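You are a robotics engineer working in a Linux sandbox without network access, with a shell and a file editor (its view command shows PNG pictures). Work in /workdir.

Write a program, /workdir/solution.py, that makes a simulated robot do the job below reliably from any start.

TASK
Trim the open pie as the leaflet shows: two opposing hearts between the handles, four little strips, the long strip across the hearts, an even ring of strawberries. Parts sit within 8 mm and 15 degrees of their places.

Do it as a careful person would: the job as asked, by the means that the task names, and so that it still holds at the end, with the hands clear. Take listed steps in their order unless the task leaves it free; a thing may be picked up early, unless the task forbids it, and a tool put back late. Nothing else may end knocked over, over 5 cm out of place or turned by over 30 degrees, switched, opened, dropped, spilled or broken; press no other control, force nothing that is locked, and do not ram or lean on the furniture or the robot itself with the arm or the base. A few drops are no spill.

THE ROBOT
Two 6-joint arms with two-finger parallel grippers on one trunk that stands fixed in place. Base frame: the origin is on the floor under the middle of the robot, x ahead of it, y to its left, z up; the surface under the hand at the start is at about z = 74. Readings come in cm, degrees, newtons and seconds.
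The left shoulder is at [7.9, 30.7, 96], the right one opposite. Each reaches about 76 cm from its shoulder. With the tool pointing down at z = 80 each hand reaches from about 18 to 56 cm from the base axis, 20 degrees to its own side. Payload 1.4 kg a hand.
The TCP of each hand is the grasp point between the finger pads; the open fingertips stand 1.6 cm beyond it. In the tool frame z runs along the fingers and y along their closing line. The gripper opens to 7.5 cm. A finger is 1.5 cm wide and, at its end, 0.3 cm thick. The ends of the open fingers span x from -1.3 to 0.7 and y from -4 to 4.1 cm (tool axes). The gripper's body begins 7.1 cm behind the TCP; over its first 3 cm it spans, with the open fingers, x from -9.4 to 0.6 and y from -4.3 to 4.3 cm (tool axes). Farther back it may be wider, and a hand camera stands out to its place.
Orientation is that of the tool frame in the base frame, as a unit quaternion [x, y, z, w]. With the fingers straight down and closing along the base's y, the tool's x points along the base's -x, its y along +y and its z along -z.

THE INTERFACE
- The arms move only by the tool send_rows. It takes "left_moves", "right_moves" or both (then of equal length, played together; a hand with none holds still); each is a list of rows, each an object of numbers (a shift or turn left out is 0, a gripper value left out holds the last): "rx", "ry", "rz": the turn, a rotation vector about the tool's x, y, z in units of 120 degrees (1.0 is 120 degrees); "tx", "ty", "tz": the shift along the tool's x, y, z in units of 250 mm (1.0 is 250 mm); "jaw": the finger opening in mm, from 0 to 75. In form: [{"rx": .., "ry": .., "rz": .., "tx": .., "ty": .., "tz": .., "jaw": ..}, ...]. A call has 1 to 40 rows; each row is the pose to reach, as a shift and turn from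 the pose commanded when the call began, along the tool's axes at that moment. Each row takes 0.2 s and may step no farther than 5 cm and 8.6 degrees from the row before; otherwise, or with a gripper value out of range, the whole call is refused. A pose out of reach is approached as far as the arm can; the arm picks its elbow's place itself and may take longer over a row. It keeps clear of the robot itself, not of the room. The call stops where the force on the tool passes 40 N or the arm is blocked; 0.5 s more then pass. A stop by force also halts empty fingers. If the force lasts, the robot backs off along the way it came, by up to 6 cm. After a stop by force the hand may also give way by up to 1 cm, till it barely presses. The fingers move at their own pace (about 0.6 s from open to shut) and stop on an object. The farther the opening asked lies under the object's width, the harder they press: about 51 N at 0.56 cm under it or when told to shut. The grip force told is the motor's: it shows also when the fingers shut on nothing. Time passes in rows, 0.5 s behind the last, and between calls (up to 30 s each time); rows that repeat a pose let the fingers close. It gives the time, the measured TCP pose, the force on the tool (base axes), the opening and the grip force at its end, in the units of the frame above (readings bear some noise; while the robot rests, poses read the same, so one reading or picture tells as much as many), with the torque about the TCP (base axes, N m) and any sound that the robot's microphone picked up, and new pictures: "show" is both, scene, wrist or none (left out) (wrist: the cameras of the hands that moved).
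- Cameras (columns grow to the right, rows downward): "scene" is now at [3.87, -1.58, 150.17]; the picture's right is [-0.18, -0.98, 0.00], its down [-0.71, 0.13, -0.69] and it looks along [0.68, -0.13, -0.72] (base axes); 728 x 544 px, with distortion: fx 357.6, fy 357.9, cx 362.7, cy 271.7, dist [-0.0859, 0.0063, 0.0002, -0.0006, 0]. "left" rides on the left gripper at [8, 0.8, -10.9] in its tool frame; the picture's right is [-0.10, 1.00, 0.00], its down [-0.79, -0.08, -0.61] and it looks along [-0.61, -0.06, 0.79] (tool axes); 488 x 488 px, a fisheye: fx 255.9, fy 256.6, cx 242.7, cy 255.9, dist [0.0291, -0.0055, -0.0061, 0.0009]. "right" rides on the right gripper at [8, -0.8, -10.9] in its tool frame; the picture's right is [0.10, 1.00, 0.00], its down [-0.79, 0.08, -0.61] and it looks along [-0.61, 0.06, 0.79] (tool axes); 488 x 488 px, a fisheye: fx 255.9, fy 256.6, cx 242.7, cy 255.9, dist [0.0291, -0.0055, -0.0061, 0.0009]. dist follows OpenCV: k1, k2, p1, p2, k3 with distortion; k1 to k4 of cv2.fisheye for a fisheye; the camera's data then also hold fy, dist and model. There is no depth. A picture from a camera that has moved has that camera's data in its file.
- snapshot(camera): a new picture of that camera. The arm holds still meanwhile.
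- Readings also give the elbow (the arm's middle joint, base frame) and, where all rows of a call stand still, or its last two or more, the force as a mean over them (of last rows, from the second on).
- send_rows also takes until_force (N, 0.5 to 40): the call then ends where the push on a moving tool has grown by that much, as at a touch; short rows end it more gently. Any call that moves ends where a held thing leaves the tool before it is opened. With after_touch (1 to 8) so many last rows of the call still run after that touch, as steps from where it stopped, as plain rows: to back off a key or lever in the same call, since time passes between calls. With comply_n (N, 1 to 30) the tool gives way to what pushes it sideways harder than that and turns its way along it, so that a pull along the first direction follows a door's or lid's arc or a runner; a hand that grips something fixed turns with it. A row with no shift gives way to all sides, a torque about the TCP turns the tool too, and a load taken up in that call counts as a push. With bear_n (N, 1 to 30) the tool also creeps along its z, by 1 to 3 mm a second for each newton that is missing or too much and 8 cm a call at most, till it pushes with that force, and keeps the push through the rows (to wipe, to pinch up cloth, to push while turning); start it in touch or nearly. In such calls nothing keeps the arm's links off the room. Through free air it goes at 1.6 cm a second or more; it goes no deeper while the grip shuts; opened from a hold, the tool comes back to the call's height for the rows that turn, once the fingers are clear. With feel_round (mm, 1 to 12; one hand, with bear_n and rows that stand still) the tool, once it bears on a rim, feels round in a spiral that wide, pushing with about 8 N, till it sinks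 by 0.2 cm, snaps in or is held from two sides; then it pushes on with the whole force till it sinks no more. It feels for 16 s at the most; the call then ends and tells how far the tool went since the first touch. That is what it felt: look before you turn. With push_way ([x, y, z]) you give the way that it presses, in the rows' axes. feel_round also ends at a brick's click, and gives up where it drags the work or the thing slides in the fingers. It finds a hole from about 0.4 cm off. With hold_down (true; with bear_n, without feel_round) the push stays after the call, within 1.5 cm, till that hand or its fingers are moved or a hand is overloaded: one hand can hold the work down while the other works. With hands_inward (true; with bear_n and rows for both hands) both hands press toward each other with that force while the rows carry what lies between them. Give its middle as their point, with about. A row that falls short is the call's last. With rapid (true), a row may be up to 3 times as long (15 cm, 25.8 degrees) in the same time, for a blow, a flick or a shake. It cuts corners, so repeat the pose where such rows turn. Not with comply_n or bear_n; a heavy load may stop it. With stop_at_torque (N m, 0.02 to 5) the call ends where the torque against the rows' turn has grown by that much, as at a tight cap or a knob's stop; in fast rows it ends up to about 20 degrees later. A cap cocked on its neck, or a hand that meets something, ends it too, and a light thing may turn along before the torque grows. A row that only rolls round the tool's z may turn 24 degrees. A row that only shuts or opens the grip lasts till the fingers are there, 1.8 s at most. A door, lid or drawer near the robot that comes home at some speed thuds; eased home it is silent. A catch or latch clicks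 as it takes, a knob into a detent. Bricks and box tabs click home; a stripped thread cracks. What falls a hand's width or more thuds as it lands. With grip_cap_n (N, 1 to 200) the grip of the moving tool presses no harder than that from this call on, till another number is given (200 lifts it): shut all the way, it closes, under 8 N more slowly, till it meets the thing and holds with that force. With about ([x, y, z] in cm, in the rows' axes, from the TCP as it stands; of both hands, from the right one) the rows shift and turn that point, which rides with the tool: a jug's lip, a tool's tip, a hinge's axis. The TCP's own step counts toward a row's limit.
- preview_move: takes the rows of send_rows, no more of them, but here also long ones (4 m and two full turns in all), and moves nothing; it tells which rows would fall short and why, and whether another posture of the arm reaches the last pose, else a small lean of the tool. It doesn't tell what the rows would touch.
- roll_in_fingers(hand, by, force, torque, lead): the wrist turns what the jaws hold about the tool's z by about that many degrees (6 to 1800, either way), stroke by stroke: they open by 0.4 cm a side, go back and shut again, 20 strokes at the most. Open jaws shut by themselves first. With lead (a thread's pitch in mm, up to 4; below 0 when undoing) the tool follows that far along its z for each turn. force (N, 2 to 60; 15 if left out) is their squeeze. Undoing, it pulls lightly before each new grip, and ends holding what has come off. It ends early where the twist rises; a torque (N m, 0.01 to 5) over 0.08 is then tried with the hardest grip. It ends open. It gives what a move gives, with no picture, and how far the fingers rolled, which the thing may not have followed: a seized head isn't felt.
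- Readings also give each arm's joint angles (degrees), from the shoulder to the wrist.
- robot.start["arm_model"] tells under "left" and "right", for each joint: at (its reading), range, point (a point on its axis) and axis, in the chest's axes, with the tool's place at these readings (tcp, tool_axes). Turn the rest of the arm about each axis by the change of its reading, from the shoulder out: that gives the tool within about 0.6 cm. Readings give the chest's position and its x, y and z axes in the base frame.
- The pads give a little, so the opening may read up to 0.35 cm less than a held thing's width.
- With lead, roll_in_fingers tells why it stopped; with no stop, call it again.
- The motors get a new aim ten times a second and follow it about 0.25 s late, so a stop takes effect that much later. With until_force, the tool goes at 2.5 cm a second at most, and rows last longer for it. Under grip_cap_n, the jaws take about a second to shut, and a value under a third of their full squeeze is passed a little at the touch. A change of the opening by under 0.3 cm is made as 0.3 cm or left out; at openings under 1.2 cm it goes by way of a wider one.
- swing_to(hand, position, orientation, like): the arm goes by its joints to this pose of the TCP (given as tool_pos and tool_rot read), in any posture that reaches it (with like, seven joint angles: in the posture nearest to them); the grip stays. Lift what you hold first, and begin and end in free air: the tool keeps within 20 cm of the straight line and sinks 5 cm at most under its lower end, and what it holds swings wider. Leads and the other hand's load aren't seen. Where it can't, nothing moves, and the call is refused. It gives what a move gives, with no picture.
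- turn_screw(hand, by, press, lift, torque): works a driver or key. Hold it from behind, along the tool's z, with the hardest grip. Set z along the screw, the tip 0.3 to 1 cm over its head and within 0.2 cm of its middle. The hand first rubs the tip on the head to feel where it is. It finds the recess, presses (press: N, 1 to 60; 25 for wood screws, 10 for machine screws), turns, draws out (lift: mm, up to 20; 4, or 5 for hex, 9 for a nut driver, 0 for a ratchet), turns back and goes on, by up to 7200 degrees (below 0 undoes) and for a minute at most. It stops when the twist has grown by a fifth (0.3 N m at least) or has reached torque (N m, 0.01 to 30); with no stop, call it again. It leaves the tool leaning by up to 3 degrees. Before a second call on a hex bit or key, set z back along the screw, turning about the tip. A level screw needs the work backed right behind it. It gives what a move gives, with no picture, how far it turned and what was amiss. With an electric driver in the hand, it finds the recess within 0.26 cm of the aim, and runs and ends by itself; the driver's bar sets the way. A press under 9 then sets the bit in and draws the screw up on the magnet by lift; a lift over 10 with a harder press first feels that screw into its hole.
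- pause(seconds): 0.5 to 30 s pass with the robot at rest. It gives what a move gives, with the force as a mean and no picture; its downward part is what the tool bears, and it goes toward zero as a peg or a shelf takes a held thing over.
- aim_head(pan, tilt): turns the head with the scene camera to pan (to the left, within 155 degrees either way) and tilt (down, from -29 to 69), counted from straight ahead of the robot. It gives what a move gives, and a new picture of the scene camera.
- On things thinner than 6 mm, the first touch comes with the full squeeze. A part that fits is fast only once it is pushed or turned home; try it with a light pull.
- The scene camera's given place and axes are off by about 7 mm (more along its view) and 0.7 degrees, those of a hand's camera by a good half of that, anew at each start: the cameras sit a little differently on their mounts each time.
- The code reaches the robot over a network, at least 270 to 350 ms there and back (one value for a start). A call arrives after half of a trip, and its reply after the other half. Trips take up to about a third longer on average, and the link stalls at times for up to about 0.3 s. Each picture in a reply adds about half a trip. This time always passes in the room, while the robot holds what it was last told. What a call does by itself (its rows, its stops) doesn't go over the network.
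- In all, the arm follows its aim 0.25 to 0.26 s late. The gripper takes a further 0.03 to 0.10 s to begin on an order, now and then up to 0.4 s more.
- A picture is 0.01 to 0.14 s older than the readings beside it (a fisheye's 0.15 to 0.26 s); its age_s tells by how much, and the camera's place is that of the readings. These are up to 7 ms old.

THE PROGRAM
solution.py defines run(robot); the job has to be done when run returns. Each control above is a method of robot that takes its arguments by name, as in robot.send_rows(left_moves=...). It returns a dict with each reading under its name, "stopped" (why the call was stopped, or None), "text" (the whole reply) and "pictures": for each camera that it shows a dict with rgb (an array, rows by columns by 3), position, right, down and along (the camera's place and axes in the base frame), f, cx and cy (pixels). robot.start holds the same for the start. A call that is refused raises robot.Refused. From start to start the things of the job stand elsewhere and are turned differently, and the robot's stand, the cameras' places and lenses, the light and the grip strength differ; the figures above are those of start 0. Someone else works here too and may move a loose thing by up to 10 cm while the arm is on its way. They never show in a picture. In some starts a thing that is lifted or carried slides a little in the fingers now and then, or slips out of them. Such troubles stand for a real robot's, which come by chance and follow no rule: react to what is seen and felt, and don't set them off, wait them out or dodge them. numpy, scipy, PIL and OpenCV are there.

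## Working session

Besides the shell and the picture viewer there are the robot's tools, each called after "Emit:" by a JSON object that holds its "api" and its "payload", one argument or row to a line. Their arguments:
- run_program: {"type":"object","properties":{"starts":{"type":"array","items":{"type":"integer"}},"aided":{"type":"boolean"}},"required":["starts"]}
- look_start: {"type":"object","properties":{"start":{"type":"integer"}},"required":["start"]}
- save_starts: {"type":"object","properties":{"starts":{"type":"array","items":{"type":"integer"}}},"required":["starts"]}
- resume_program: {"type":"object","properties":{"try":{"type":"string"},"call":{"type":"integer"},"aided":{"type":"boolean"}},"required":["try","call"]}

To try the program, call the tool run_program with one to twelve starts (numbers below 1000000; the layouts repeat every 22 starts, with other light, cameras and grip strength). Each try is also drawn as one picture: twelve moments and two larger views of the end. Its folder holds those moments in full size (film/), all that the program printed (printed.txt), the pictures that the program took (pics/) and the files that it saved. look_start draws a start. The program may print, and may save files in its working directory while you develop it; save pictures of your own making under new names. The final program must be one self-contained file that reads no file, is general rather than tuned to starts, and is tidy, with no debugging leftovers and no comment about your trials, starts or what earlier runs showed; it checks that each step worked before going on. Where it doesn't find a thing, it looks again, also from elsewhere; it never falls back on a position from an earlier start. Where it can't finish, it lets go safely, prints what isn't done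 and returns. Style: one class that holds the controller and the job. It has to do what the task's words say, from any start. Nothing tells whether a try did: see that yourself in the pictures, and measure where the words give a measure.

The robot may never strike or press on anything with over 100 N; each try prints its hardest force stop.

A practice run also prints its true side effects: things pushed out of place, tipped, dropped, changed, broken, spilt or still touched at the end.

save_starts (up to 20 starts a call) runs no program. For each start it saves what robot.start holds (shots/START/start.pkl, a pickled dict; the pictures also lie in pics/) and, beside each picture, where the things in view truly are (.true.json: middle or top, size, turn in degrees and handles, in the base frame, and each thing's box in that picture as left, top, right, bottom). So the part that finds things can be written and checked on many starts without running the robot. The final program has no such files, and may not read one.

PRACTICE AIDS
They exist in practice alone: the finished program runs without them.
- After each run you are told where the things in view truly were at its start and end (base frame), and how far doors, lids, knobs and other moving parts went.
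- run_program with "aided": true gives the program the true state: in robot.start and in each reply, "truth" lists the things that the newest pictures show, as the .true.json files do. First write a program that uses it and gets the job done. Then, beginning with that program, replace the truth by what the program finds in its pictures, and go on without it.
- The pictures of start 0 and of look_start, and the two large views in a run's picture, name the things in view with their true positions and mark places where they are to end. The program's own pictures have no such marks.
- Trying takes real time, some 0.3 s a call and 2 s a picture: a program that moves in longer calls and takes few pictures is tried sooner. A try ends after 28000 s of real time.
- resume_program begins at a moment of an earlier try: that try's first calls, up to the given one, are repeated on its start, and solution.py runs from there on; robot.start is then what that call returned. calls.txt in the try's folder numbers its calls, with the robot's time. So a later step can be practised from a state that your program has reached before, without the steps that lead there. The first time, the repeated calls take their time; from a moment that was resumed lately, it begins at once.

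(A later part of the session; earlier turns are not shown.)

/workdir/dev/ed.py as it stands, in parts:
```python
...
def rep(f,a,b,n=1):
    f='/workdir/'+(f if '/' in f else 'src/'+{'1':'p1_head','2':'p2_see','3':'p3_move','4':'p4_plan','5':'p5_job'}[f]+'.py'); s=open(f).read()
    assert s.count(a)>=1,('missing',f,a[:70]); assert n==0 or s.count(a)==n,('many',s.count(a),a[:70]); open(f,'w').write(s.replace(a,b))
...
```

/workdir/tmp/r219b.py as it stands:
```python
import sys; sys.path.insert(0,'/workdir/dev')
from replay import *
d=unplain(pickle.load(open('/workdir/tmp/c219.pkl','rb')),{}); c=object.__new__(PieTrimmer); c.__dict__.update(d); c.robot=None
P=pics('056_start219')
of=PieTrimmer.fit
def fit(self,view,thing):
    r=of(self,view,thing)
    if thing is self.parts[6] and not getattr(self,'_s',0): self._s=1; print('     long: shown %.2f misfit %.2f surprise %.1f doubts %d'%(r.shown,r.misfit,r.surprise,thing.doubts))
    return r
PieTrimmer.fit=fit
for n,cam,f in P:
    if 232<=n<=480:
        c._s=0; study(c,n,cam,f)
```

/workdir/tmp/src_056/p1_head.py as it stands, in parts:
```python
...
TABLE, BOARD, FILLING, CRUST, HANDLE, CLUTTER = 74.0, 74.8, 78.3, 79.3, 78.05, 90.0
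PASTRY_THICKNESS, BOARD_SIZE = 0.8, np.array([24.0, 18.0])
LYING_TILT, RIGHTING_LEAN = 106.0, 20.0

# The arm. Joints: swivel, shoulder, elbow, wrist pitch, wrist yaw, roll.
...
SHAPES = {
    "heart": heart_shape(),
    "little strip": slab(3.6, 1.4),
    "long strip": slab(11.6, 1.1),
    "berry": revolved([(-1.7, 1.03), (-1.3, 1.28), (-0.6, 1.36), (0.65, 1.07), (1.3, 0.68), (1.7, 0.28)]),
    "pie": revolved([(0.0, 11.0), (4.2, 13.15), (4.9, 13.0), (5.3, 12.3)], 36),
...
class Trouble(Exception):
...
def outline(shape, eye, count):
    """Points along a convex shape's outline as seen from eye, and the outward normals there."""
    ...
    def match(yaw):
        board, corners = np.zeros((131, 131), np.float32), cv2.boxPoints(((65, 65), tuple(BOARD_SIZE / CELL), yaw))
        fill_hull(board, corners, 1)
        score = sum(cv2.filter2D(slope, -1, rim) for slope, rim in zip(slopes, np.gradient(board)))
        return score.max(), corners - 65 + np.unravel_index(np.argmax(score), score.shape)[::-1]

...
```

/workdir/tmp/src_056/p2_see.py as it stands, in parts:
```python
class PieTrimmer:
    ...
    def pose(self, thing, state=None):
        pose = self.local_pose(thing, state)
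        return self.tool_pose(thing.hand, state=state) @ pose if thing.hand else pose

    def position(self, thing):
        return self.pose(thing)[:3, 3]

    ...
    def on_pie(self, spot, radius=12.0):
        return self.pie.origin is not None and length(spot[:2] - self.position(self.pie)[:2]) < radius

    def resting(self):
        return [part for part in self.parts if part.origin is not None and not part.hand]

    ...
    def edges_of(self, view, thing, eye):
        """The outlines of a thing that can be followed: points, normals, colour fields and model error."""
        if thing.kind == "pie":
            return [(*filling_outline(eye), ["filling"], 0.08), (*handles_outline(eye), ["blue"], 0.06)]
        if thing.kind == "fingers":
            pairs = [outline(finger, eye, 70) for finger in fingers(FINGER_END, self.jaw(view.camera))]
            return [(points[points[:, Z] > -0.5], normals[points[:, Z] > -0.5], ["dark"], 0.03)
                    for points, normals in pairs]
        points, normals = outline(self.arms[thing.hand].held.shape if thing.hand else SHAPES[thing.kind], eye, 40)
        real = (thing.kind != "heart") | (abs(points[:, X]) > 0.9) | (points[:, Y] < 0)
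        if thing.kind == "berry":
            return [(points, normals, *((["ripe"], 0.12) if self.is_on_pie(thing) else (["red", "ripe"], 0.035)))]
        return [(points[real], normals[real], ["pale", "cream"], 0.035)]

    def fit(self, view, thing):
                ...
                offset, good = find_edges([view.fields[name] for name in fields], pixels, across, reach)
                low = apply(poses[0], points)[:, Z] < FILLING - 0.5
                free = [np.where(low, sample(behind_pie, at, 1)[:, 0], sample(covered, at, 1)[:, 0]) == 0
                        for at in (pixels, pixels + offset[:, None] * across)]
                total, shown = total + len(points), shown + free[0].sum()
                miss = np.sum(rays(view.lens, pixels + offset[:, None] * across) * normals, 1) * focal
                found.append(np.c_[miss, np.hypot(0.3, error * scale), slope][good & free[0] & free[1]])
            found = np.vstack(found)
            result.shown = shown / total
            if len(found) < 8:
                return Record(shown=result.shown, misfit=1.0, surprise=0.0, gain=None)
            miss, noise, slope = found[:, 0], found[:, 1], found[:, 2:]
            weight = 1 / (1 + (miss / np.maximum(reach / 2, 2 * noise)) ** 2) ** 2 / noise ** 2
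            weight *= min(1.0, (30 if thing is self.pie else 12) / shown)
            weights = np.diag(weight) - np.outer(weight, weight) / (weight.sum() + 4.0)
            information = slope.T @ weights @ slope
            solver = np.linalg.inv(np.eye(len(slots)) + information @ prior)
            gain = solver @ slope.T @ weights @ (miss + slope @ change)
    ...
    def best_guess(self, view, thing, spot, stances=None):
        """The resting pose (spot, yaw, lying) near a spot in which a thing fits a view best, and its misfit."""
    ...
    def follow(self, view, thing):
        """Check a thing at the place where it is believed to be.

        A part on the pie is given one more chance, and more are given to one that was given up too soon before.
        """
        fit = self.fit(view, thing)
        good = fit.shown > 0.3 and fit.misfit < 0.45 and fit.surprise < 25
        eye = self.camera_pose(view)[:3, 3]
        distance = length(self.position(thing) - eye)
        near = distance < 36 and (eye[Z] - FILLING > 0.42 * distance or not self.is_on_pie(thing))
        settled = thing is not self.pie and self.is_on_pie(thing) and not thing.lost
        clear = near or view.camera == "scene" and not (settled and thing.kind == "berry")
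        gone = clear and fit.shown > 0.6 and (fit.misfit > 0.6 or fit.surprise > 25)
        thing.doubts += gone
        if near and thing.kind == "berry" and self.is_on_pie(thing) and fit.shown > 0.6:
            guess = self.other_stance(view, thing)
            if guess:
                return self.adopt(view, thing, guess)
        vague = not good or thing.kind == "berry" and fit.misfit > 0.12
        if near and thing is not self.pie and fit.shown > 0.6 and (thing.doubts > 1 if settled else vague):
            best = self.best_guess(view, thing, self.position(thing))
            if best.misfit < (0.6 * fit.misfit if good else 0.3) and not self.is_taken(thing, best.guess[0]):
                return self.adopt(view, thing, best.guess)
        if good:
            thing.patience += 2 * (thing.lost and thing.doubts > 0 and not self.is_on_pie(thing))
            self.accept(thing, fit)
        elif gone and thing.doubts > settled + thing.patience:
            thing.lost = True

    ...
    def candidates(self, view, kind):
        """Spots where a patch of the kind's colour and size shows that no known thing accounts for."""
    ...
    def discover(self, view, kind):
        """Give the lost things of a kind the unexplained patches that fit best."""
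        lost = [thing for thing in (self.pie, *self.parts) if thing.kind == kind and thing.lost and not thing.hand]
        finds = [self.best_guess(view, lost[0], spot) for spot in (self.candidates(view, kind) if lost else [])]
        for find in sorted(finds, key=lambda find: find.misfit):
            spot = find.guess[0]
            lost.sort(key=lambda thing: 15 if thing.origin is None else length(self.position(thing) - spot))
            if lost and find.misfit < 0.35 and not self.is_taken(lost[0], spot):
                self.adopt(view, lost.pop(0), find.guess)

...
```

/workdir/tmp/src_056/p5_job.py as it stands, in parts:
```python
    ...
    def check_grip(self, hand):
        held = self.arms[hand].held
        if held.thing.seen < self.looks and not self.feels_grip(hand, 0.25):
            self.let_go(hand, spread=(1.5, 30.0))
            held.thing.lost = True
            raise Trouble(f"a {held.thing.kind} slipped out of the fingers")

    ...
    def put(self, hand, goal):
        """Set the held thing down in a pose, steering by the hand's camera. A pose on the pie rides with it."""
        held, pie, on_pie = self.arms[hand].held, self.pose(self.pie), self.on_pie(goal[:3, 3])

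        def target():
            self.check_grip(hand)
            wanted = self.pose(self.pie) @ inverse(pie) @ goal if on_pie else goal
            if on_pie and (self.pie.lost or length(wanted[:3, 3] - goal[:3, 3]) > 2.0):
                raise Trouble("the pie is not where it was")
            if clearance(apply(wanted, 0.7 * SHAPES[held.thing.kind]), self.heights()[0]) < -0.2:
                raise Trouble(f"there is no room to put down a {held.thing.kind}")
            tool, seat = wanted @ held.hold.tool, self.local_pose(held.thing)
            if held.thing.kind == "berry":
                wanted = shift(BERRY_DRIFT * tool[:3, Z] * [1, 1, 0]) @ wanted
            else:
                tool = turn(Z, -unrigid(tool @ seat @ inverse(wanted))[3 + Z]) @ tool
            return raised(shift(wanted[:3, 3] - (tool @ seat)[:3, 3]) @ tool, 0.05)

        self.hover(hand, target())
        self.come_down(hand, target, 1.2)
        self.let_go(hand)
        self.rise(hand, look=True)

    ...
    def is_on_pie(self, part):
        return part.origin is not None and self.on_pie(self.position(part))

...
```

View /workdir/tmp/o.png

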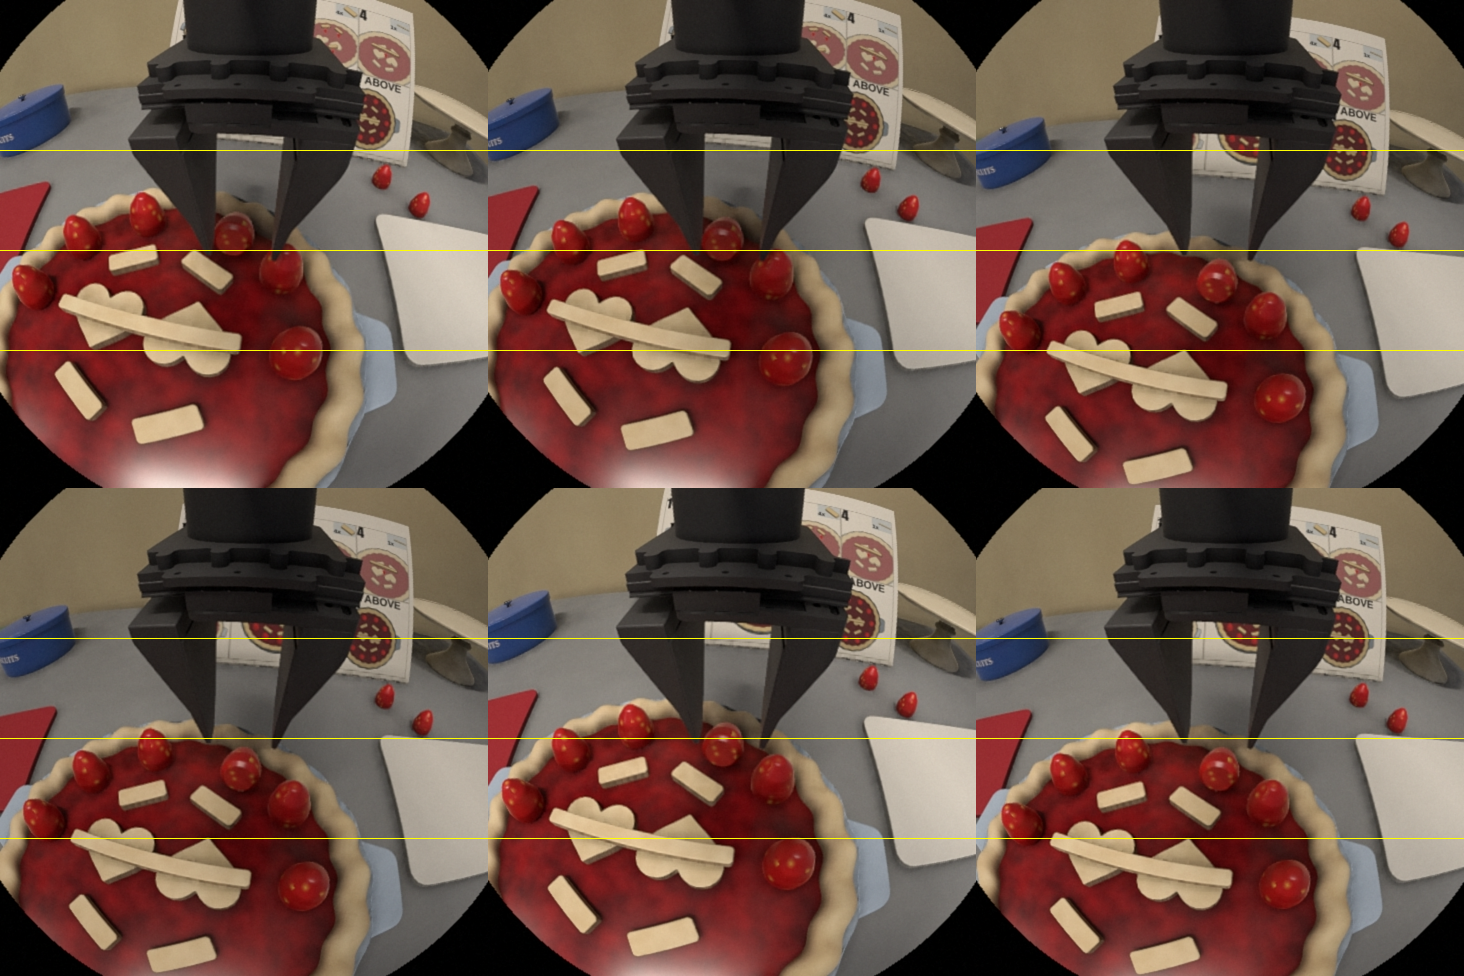

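```bash
cd /workdir && cat > tmp/putseen.py <<'E'
import glob,re,collections,os
cnt=collections.Counter(); ex=[]
for d in sorted(glob.glob('runs/04[1-9]_*')):
    if not os.path.exists(d+'/log.txt'): continue
    seq=[]
    for l in open(d+'/log.txt'):
        m=re.match(r'\s*(\d+)\s+[\d.]+\s+look (left|right) put [\d.]+s cam \[(.*?)\] seen (\d+) ?(pie)?',l)
        if m: seq.append('P' if m[5] else ('s' if int(m[4])>1 else '-'))
        if ' PICK ' in l: seq=[]
        if ' PUT ' in l and ' miss ' in l:
            cnt[''.join(seq)]+=1
            if 'P' not in seq[:-1]: ex.append((d,l.strip()[:110],''.join(seq)))
            seq=[]
print(cnt); print(*ex,sep='\n')
E
python tmp/putseen.py; grep -l "pie is not where" runs/*/printed.txt runs/*/log.txt; cat runs/04[2-9]*/printed.txt runs/05[0-6]*/printed.txt | grep -a Trouble | sed 's/.*Trouble/Trouble/' | cut -c1-70 | sort | uniq -c | sort -rn | head -20; grep -a -e ' -pie' runs/04[1-9]*/log.txt | cut -c1-200 | head -20
```

```text
Counter({'PPP': 1335, 'PsP': 130, 'PPPP': 17, 'PssP': 8, 'PPs': 4, 'Pss': 4, 'ssP': 3, 'PP-': 2, 'PPPPP': 2, 'PsPP': 2, 'P-P': 1, 's-P': 1, '-ss': 1, 'PPP-P': 1, 'sss': 1, 'PsssP': 1})
('runs/043_start46', '330 910.6 PUT berry14 seen [39.48 12.26 80.  ] yaw 61  off [-0.12  0.05  0.  ] miss 8 0.13 0', 'ssP')
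('runs/046_start46', '584 1663.3 PUT berry16 UNSEEN [36.31  7.9  80.  ] yaw 0  off [ 0.   0.  -0.2] miss 9 0.00 0 true [35.6, 7.9, 7', 's-P')
('runs/046_start5', '175 489.4 PUT long_strip6 UNSEEN [ 55.83 -29.02  79.5 ] yaw -90  off [ 0.05 -0.1   0.  ] miss 6 0.11 0 true [5', '-ss')
('runs/048_start112', '345 930.7 PUT berry11 seen [39.9  11.28 80.  ] yaw 61  off [-0.09 -0.03  0.  ] miss 8 0.10 0', 'ssP')
('runs/048_start120', '488 1284.0 PUT berry10 seen [35.97 -4.09 79.99] yaw 67  off [-0.02 -0.   -0.01] miss 9 0.03 0', 'sss')
('runs/049_start145', '382 1023.9 PUT berry16 seen [43.51  6.88 80.  ] yaw 60  off [ 0.09  0.11 -0.  ] miss 8 0.14 0', 'ssP')
runs/016_start5/printed.txt
runs/017_start5/printed.txt
runs/023_start0/printed.txt
runs/023_start1/printed.txt
runs/023_start2/printed.txt
runs/023_start3/printed.txt
runs/016_start5/log.txt
runs/017_start5/log.txt
runs/023_start0/log.txt
runs/023_start1/log.txt
runs/023_start2/log.txt
runs/023_start3/log.txt
runs/023_start7/log.txt
     45 Trouble: a berry is not where it was
     10 Trouble: a heart is not where it was
      8 Trouble: the fingers did not get a long strip properly
      7 Trouble: a little strip is not where it was
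      6 Trouble: a berry slipped out of the fingers
      5 Trouble: a long strip slipped out of the fingers
      4 Trouble: a berry did not come nearer
      3 Trouble: there is no room to put down a berry
      3 Trouble: the hand fell short of its aim
      3 Trouble: stopped in row 7 (left hand): the arm was blocked (hand on so
      3 Trouble: stopped in row 6 (right hand): the arm was blocked (hand on s
      2 Trouble: the fingers did not get a heart properly
      2 Trouble: stopped in row 8 (left hand): the arm was blocked (hand on so
      2 Trouble: stopped in row 7 (right hand): the arm was blocked (hand on s
      2 Trouble: a long strip is not where it was
      1 Trouble: there is no room to take a long strip this way
      1 Trouble: the fingers did not get a berry properly
      1 Trouble: stopped in row 8 (right hand): the arm was blocked (hand on s
      1 Trouble: stopped in row 6 (right hand): the force on the tool passed i
      1 Trouble: stopped in row 5 (right hand): the force on the tool passed i
runs/041_start5/log.txt:122 346.0    look right put 0.1s cam [ 0.03  0.02 -0.02  0.05  0.11  0.04] seen 1  -pie
runs/044_start5/log.txt:139 404.1    look right put 0.2s cam [ 0.05  0.02 -0.03  0.05  0.13  0.09] seen 1  -pie
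runs/046_start5/log.txt:175 489.4    look right put 0.7s cam [ 0.06  0.06 -0.05 -0.03  0.15  0.14] seen 2  -pie +little_strip2
```

```bash
cd /workdir && cat dev/ed.py && python - <<'E'
import sys; sys.path.insert(0,'dev')
from ed import *
rep('1','PASTRY_THICKNESS, BOARD_SIZE = 0.8, np.array([24.0, 18.0])\n','PASTRY_THICKNESS, BOARD_SIZE = 0.8, np.array([24.0, 18.0])\nBESIDE_HEARTS = 0.4  # this much of the long strip\'s outline can show when it lies across them\n')
rep('2','''        points, normals = outline(self.arms[thing.hand].held.shape if thing.hand else SHAPES[thing.kind], eye, 40)
''','''        shape = self.arms[thing.hand].held.shape if thing.hand else SHAPES[thing.kind]
        points, normals = outline(shape, eye, 70 if self.is_on_hearts(thing) else 40)
''')
rep('2','''            result.shown = shown / total
''','''            result.shown = shown / total / (BESIDE_HEARTS if self.is_on_hearts(thing) else 1.0)
''')
rep('2','''    def resting(self):
''','''    def is_on_hearts(self, thing):
        return thing.kind == "long strip" and not thing.hand and thing.origin[Z, 3] > FILLING + PASTRY_THICKNESS

    def resting(self):
''')
rep('2','''        A part on the pie is given one more chance, and more are given to one that was given up too soon before.
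        """
        fit = self.fit(view, thing)
        good = fit.shown > 0.3 and fit.misfit < 0.45 and fit.surprise < 25
''','''        A part on the pie is doubted only where the pie itself fits, and is given one more chance.
        More are given to one that was given up too soon before.
        """
        fit, riding = self.fit(view, thing), thing is not self.pie and self.is_on_pie(thing)
        good = fit.shown > 0.3 and fit.misfit < 0.45 and fit.surprise < 25
        if riding and self.pie.seen < self.looks and not good:
            return
''')
rep('2','''        settled = thing is not self.pie and self.is_on_pie(thing) and not thing.lost
''','''        settled = riding and not thing.lost
''')
rep('2','''        if near and thing.kind == "berry" and self.is_on_pie(thing) and fit.shown > 0.6:
''','''        if near and riding and thing.kind == "berry" and fit.shown > 0.6:
''')
rep('2','''        finds = [self.best_guess(view, lost[0], spot) for spot in (self.candidates(view, kind) if lost else [])]
        for find in sorted(finds, key=lambda find: find.misfit):
''','''        spots = self.candidates(view, kind) if lost else []
        if self.pie.seen < self.looks:
            spots = [spot for spot in spots if kind == "pie" or not self.on_pie(spot)]
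        elif lost and kind == "long strip":
            spots.append(self.position(self.pie))  # across the hearts it makes no patch of its own
        for find in sorted((self.best_guess(view, lost[0], spot) for spot in spots), key=lambda find: find.misfit):
''')
rep('5','''        held, pie, on_pie = self.arms[hand].held, self.pose(self.pie), self.on_pie(goal[:3, 3])

        def target():
            self.check_grip(hand)
''','''        held, pie, on_pie, looks = self.arms[hand].held, self.pose(self.pie), self.on_pie(goal[:3, 3]), self.looks

        def target():
            self.check_grip(hand)
            confirmed = max(thing.seen for thing in (self.pie, *filter(self.is_on_pie, self.resting())))
            self.pie.lost |= on_pie and confirmed <= looks < self.looks - 1
''')
E
timeout 550 python tmp/r219b.py 2>&1 | paste - - | cut -c1-200 | sed 's/^ *long: //' | awk '$2>0.29 || /-(lo|he|li)|~li/'
```

```text
import sys
def rep(f,a,b,n=1):
    f='/workdir/'+(f if '/' in f else 'src/'+{'1':'p1_head','2':'p2_see','3':'p3_move','4':'p4_plan','5':'p5_job'}[f]+'.py'); s=open(f).read()
    assert s.count(a)>=1,('missing',f,a[:70]); assert n==0 or s.count(a)==n,('many',s.count(a),a[:70]); open(f,'w').write(s.replace(a,b))
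def between(f,a,b,new):
    f='/workdir/'+(f if '/' in f else 'src/'+{'1':'p1_head','2':'p2_see','3':'p3_move','4':'p4_plan','5':'p5_job'}[f]+'.py'); s=open(f).read()
    assert s.count(a)==1,('start',s.count(a),a); i=s.index(a); j=s.index(b,i+1) if b else len(s); open(f,'w').write(s[:i]+new+s[j:])
shown 0.61 misfit 0.11 surprise 0.3 doubts 0	232 left jaw 1.8 pie seen xxxxxxx miss 0.25/0 0.04/1 0.04/0
shown 0.82 misfit 0.18 surprise 0.3 doubts 0	244 right jaw 2.8 pie seen xxx.x.x miss 0.24/2 0.10/0 0.06/0 +be15[60.5 18.9 75.7]
shown 0.82 misfit 0.20 surprise 1.1 doubts 0	245 right jaw 2.8 pie seen xxx.x.x miss 0.24/2 0.09/0 0.07/0
shown 0.75 misfit 0.22 surprise 0.2 doubts 0	249 right jaw 3.6 pie seen xxx.x.x miss 0.24/2 0.09/0 0.08/0
shown 0.82 misfit 0.20 surprise 0.8 doubts 0	260 right jaw 2.9 pie seen xxx.x.x miss 0.25/2 0.09/0 0.08/0 +be13[ 61.5 -41.1  76.5]
shown 0.89 misfit 0.19 surprise 0.4 doubts 0	261 right jaw 2.9 pie seen xxx.x.x miss 0.25/2 0.09/0 0.08/0 +be8[ 67.  -13.8  75.2] -be15
shown 0.79 misfit 0.17 surprise 0.4 doubts 0	265 right jaw 3.6 pie seen xxx.x.x miss 0.25/1 0.09/0 0.08/0 -be8
shown 0.57 misfit 0.04 surprise 0.8 doubts 0	280 right jaw 2.7 pie seen xxxxxxx miss 0.26/2 0.07/0 0.07/0 +be8[54.6 -1.5 80. ] +be9[54.9 -7.2 80. ]
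shown 0.46 misfit 0.06 surprise 0.3 doubts 0	281 right jaw 2.6 pie seen xxxxxxx miss 0.26/2 0.07/0 0.07/0
shown 0.61 misfit 0.06 surprise 1.0 doubts 0	284 right jaw 3.5 pie seen xxxxxxx miss 0.27/2 0.08/0 0.06/0
shown 0.61 misfit 0.24 surprise 2.2 doubts 0	292 right jaw 2.7 pie seen xxx.x.x miss 0.26/2 0.07/0 0.07/0
shown 0.75 misfit 0.14 surprise 0.7 doubts 0	294 right jaw 2.8 pie seen xxx.xxx miss 0.26/2 0.07/0 0.07/0
shown 0.71 misfit 0.07 surprise 0.3 doubts 0	299 right jaw 3.6 pie seen xxx.xxx miss 0.25/2 0.07/0 0.07/0
shown 0.43 misfit 0.30 surprise 1.9 doubts 0	316 right jaw 4.2 pie seen xxxxxxx miss 0.25/2 0.07/0 0.08/0 +be7[66.9 20.3 75.2]
shown 0.43 misfit 0.29 surprise 0.4 doubts 0	322 right jaw 2.9 pie seen xxxxxxx miss 0.25/2 0.06/1 0.08/0 -be11
shown 0.68 misfit 0.22 surprise 0.9 doubts 0	323 right jaw 2.8 pie seen xxxxxxx miss 0.26/2 0.06/1 0.09/0 +be11[51.6  3.1 80. ]
shown 0.68 misfit 0.21 surprise 0.4 doubts 0	325 right jaw 2.9 pie seen xxxxxxx miss 0.26/2 0.06/1 0.09/0
shown 0.64 misfit 0.14 surprise 0.8 doubts 0	329 right jaw 3.6 pie seen xxxxxxx miss 0.26/2 0.05/1 0.09/0
shown 0.57 misfit 0.19 surprise 0.2 doubts 0	330 right jaw 5.1 pie seen xxxxxxx miss 0.26/2 0.05/1 0.09/0 ~be910.7
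shown 0.32 misfit 1.00 surprise 0.0 doubts 0	333 scene jaw 0.0 pie seen xxxxxx. miss 0.26/2 0.05/1 0.09/0 -be7 -be15
shown 0.46 misfit 0.23 surprise 0.0 doubts 0	334 scene jaw 0.0 pie seen xxxxxxx miss 0.27/2 0.05/1 0.08/0
shown 0.32 misfit 1.00 surprise 0.0 doubts 0	335 scene jaw 0.0 pie seen xxxxxx. miss 0.27/2 0.05/1 0.08/0 -be13
shown 0.43 misfit 0.05 surprise 0.6 doubts 0	342 right jaw 5.1 pie seen .xxxxxx miss 0.26/2 0.05/1 0.07/0 +be13[ 51.1 -11.9  80. ]
shown 0.75 misfit 0.14 surprise 0.4 doubts 0	343 right jaw 5.1 pie seen xxxxx.x miss 0.26/2 0.05/1 0.07/0
shown 0.54 misfit 0.21 surprise 0.5 doubts 0	347 right jaw 5.1 pie seen xxxxxxx miss 0.26/2 0.05/1 0.07/0
shown 0.75 misfit 0.15 surprise 0.6 doubts 0	349 right jaw 5.1 pie seen xxxx.xx miss 0.26/2 0.05/1 0.07/0
shown 0.68 misfit 0.12 surprise 0.7 doubts 0	350 right jaw 5.1 pie seen xxx.x.x miss 0.26/2 0.05/1 0.07/0
shown 0.68 misfit 0.20 surprise 1.7 doubts 0	360 right jaw 3.6 pie seen xxxxxxx miss 0.25/2 0.05/1 0.07/0 +be15[54.2 -9.1 79.5]
shown 0.75 misfit 0.17 surprise 0.0 doubts 0	361 right jaw 3.7 pie seen xxxxxxx miss 0.25/2 0.05/1 0.07/0
shown 0.75 misfit 0.15 surprise 0.2 doubts 0	370 right jaw 2.7 pie seen xxxxxxx miss 0.25/2 0.05/1 0.07/0
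shown 0.71 misfit 0.17 surprise 0.4 doubts 0	371 right jaw 2.7 pie seen xxxxxxx miss 0.25/2 0.05/1 0.07/0 +be7[55.3 -6.6 80. ]
shown 0.75 misfit 0.28 surprise 0.4 doubts 0	372 right jaw 2.8 pie seen xxxxx.x miss 0.25/2 0.05/1 0.07/0
shown 0.75 misfit 0.24 surprise 0.5 doubts 0	377 right jaw 3.5 pie seen xxxxxxx miss 0.25/2 0.05/1 0.07/0 ~be130.9
shown 0.46 misfit 0.03 surprise 0.1 doubts 0	378 right jaw 4.2 pie seen xxxxxxx miss 0.25/2 0.05/1 0.07/0
shown 0.50 misfit 0.12 surprise 0.2 doubts 0	379 right jaw 4.2 pie seen xxxxxxx miss 0.25/2 0.05/1 0.07/0
shown 0.64 misfit 0.18 surprise 0.3 doubts 0	380 right jaw 5.1 pie seen xxxxxxx miss 0.25/2 0.05/1 0.07/0 -be7
shown 0.36 misfit 0.18 surprise 0.1 doubts 0	383 scene jaw 0.0 pie seen xxxxxxx miss 0.26/2 0.05/1 0.07/0
shown 0.46 misfit 0.32 surprise 0.1 doubts 0	384 scene jaw 0.0 pie seen xxxxxxx miss 0.26/2 0.05/1 0.07/0
shown 0.39 misfit 0.13 surprise 0.6 doubts 0	387 right jaw 5.1 pie seen xxxxxxx miss 0.26/2 0.05/0 0.07/0 +be7[55.4 -6.6 80. ] ~be150.6
shown 0.71 misfit 0.15 surprise 0.2 doubts 0	388 right jaw 5.1 pie seen xxxxxxx miss 0.26/2 0.05/0 0.07/0
shown 0.50 misfit 0.10 surprise 0.8 doubts 0	391 right jaw 5.1 pie seen xxxxxxx miss 0.26/2 0.05/1 0.07/0
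shown 0.50 misfit 0.12 surprise 0.1 doubts 0	393 right jaw 4.1 pie seen xxxxxxx miss 0.26/2 0.05/0 0.07/0
shown 0.54 misfit 0.16 surprise 0.0 doubts 0	394 right jaw 4.1 pie seen xxxxxxx miss 0.26/2 0.05/0 0.07/0
shown 0.64 misfit 0.07 surprise 0.2 doubts 0	395 right jaw 5.1 pie seen xxxxxxx miss 0.26/2 0.04/0 0.07/0
shown 0.54 misfit 0.10 surprise 0.1 doubts 0	396 right jaw 3.6 pie seen xxxxxxx miss 0.26/2 0.04/0 0.07/0
shown 0.50 misfit 0.16 surprise 0.1 doubts 0	398 right jaw 3.5 pie seen xxxxxxx miss 0.26/2 0.04/0 0.07/0
shown 0.46 misfit 0.07 surprise 0.6 doubts 0	406 right jaw 2.8 pie seen xxxxxxx miss 0.26/2 0.04/0 0.07/0
shown 0.82 misfit 0.09 surprise 0.6 doubts 0	407 right jaw 2.8 pie seen xxxxxxx miss 0.26/2 0.04/0 0.07/0
shown 0.71 misfit 0.02 surprise 0.7 doubts 0	408 right jaw 2.9 pie seen xxxxxxx miss 0.26/2 0.04/0 0.07/0
shown 0.86 misfit 0.10 surprise 0.1 doubts 0	412 right jaw 3.6 pie seen xxxxxxx miss 0.26/2 0.04/0 0.07/0 -be7
shown 0.71 misfit 1.00 surprise 0.0 doubts 0	413 right jaw 3.7  seen ....... miss 0.26/2 0.04/0 0.07/0
shown 0.75 misfit 0.17 surprise 0.6 doubts 0	414 right jaw 3.6 pie seen xxxxxxx miss 0.26/2 0.04/0 0.07/0 +be7[46.5  4.7 80. ]
shown 0.75 misfit 1.00 surprise 0.0 doubts 0	415 right jaw 3.6  seen ....... miss 0.26/2 0.04/0 0.07/0 ~be101.7
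shown 0.68 misfit 1.00 surprise 0.0 doubts 0	429 right jaw 2.7  seen ....... miss 0.26/2 0.04/0 0.07/0
shown 0.71 misfit 0.08 surprise 0.5 doubts 0	436 right jaw 5.2 pie seen xxxxxxx miss 0.26/2 0.04/0 0.07/0 ~be130.6
shown 0.64 misfit 0.11 surprise 0.1 doubts 0	437 right jaw 5.2 pie seen xxxxxxx miss 0.26/2 0.04/0 0.07/0 ~be1531.7
shown 0.57 misfit 0.09 surprise 1.0 doubts 0	438 right jaw 5.1 pie seen xxxxxxx miss 0.26/2 0.04/0 0.07/0
shown 0.43 misfit 0.33 surprise 0.1 doubts 0	442 scene jaw 0.0 pie seen xxxxxxx miss 0.26/2 0.04/0 0.07/0 ~be101.7
shown 0.46 misfit 0.23 surprise 0.2 doubts 0	443 scene jaw 0.0 pie seen xxxxxxx miss 0.26/2 0.04/0 0.06/0
shown 0.57 misfit 0.11 surprise 0.1 doubts 0	446 right jaw 5.1 pie seen xxxxxxx miss 0.26/2 0.04/0 0.06/0
shown 0.75 misfit 0.12 surprise 0.3 doubts 0	447 right jaw 5.1 pie seen xxxxxxx miss 0.26/2 0.04/0 0.06/0
shown 0.36 misfit 0.35 surprise 0.5 doubts 0	450 right jaw 5.1 pie seen xxxxxxx miss 0.26/2 0.04/0 0.06/0
shown 0.71 misfit 0.14 surprise 0.5 doubts 0	452 right jaw 5.2 pie seen xxxx.xx miss 0.26/2 0.04/0 0.06/0
shown 0.64 misfit 0.10 surprise 0.8 doubts 0	453 right jaw 5.1 pie seen xxx.x.x miss 0.26/2 0.04/0 0.06/0
shown 0.43 misfit 0.12 surprise 2.0 doubts 0	463 right jaw 4.1 pie seen xxxxx.x miss 0.26/2 0.05/0 0.06/0
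shown 0.50 misfit 0.04 surprise 2.4 doubts 0	464 right jaw 4.1 pie seen xxxxx.x miss 0.26/2 0.05/0 0.06/0
shown 0.50 misfit 0.10 surprise 0.2 doubts 0	470 right jaw 2.8 pie seen xxxxx.x miss 0.26/2 0.05/0 0.06/0
shown 0.71 misfit 0.10 surprise 0.2 doubts 0	477 right jaw 5.1 pie seen xxxxxxx miss 0.26/2 0.05/0 0.06/0 -be13
shown 0.61 misfit 0.11 surprise 0.1 doubts 0	478 right jaw 5.1 pie seen xxxxxxx miss 0.26/2 0.05/0 0.06/0
shown 0.71 misfit 0.20 surprise 0.2 doubts 0	480 right jaw 5.1 pie seen xxxxxxx miss 0.26/2 0.05/0 0.06/0
```

```bash
cd /workdir && cat dev/build.py; cat dev/lg.sh; sed -n '/def run/,$p' dev/devlog.py; python dev/build.py dev && python -c "import ast;ast.parse(open('solution.py').read())"
```

```text
import sys,glob
core=''.join(open(f).read() for f in sorted(glob.glob('/workdir/src/p?_*.py')))
mode=sys.argv[1] if len(sys.argv)>1 else 'dev'
if mode!='final':
    core+='\nVERBOSE, STOP = %r, %r\n'%('v' in sys.argv[2:],mode)+open('/workdir/dev/devlog.py').read()
if mode.startswith('x'):
    core+=open('/workdir/dev/%s.py'%mode).read()
compile(core,'solution.py','exec')
open('/workdir/solution.py','w').write(core); print(mode,len(core.splitlines()),'lines')
#!/bin/bash
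# lg.sh RUN [pattern] : short log
f=$(ls -d /workdir/runs/*$1 | tail -1)/log.txt
grep -E "${2:-PICK|PUT|RAKE|Trouble|SEARCH|SLID| grip |Not done|The pie}" $f | sed 's/array//g; s/  */ /g; s/\[ /[/g; s/ \]/]/g; s/; the commanded pose is now the measured one//' | cut -c1-${3:-170}
    def run(self):
        t0 = time.time()
        try:
            super().run()
        except Exception:
            print(traceback.format_exc())
        self.world()
        try:
            self.end_check()
        except Exception:
            print(traceback.format_exc())
        self.dump('end.pkl')
        pickle.dump(self.calls, open('calls.pkl', 'wb'))
        print('TRUE? own max miss %.2f' % max(min(self.miss(p, i)[0] for i, d in enumerate(DESIGN) if d[0] == p.kind) for p in self.parts if p.origin is not None), 'pie', self.position(self.pie)[:2], '%.1f' % self.yaw(self.pie), 'home', self.home)
        print('real %.0f s, cpu %.0f s' % (time.time() - t0, time.process_time()))


def run(robot):
    import contextlib, sys
    with open('log.txt', 'w') as f, contextlib.redirect_stdout(f):
        Dev(robot).run()
    L = open('log.txt').read().splitlines()
    print('\n'.join(x[:110] for x in L if x.startswith(('Trouble', 'Not done', 'The pie', 'real', 'Traceback', 'TRUE')))[-900:])
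dev 1920 lines
```

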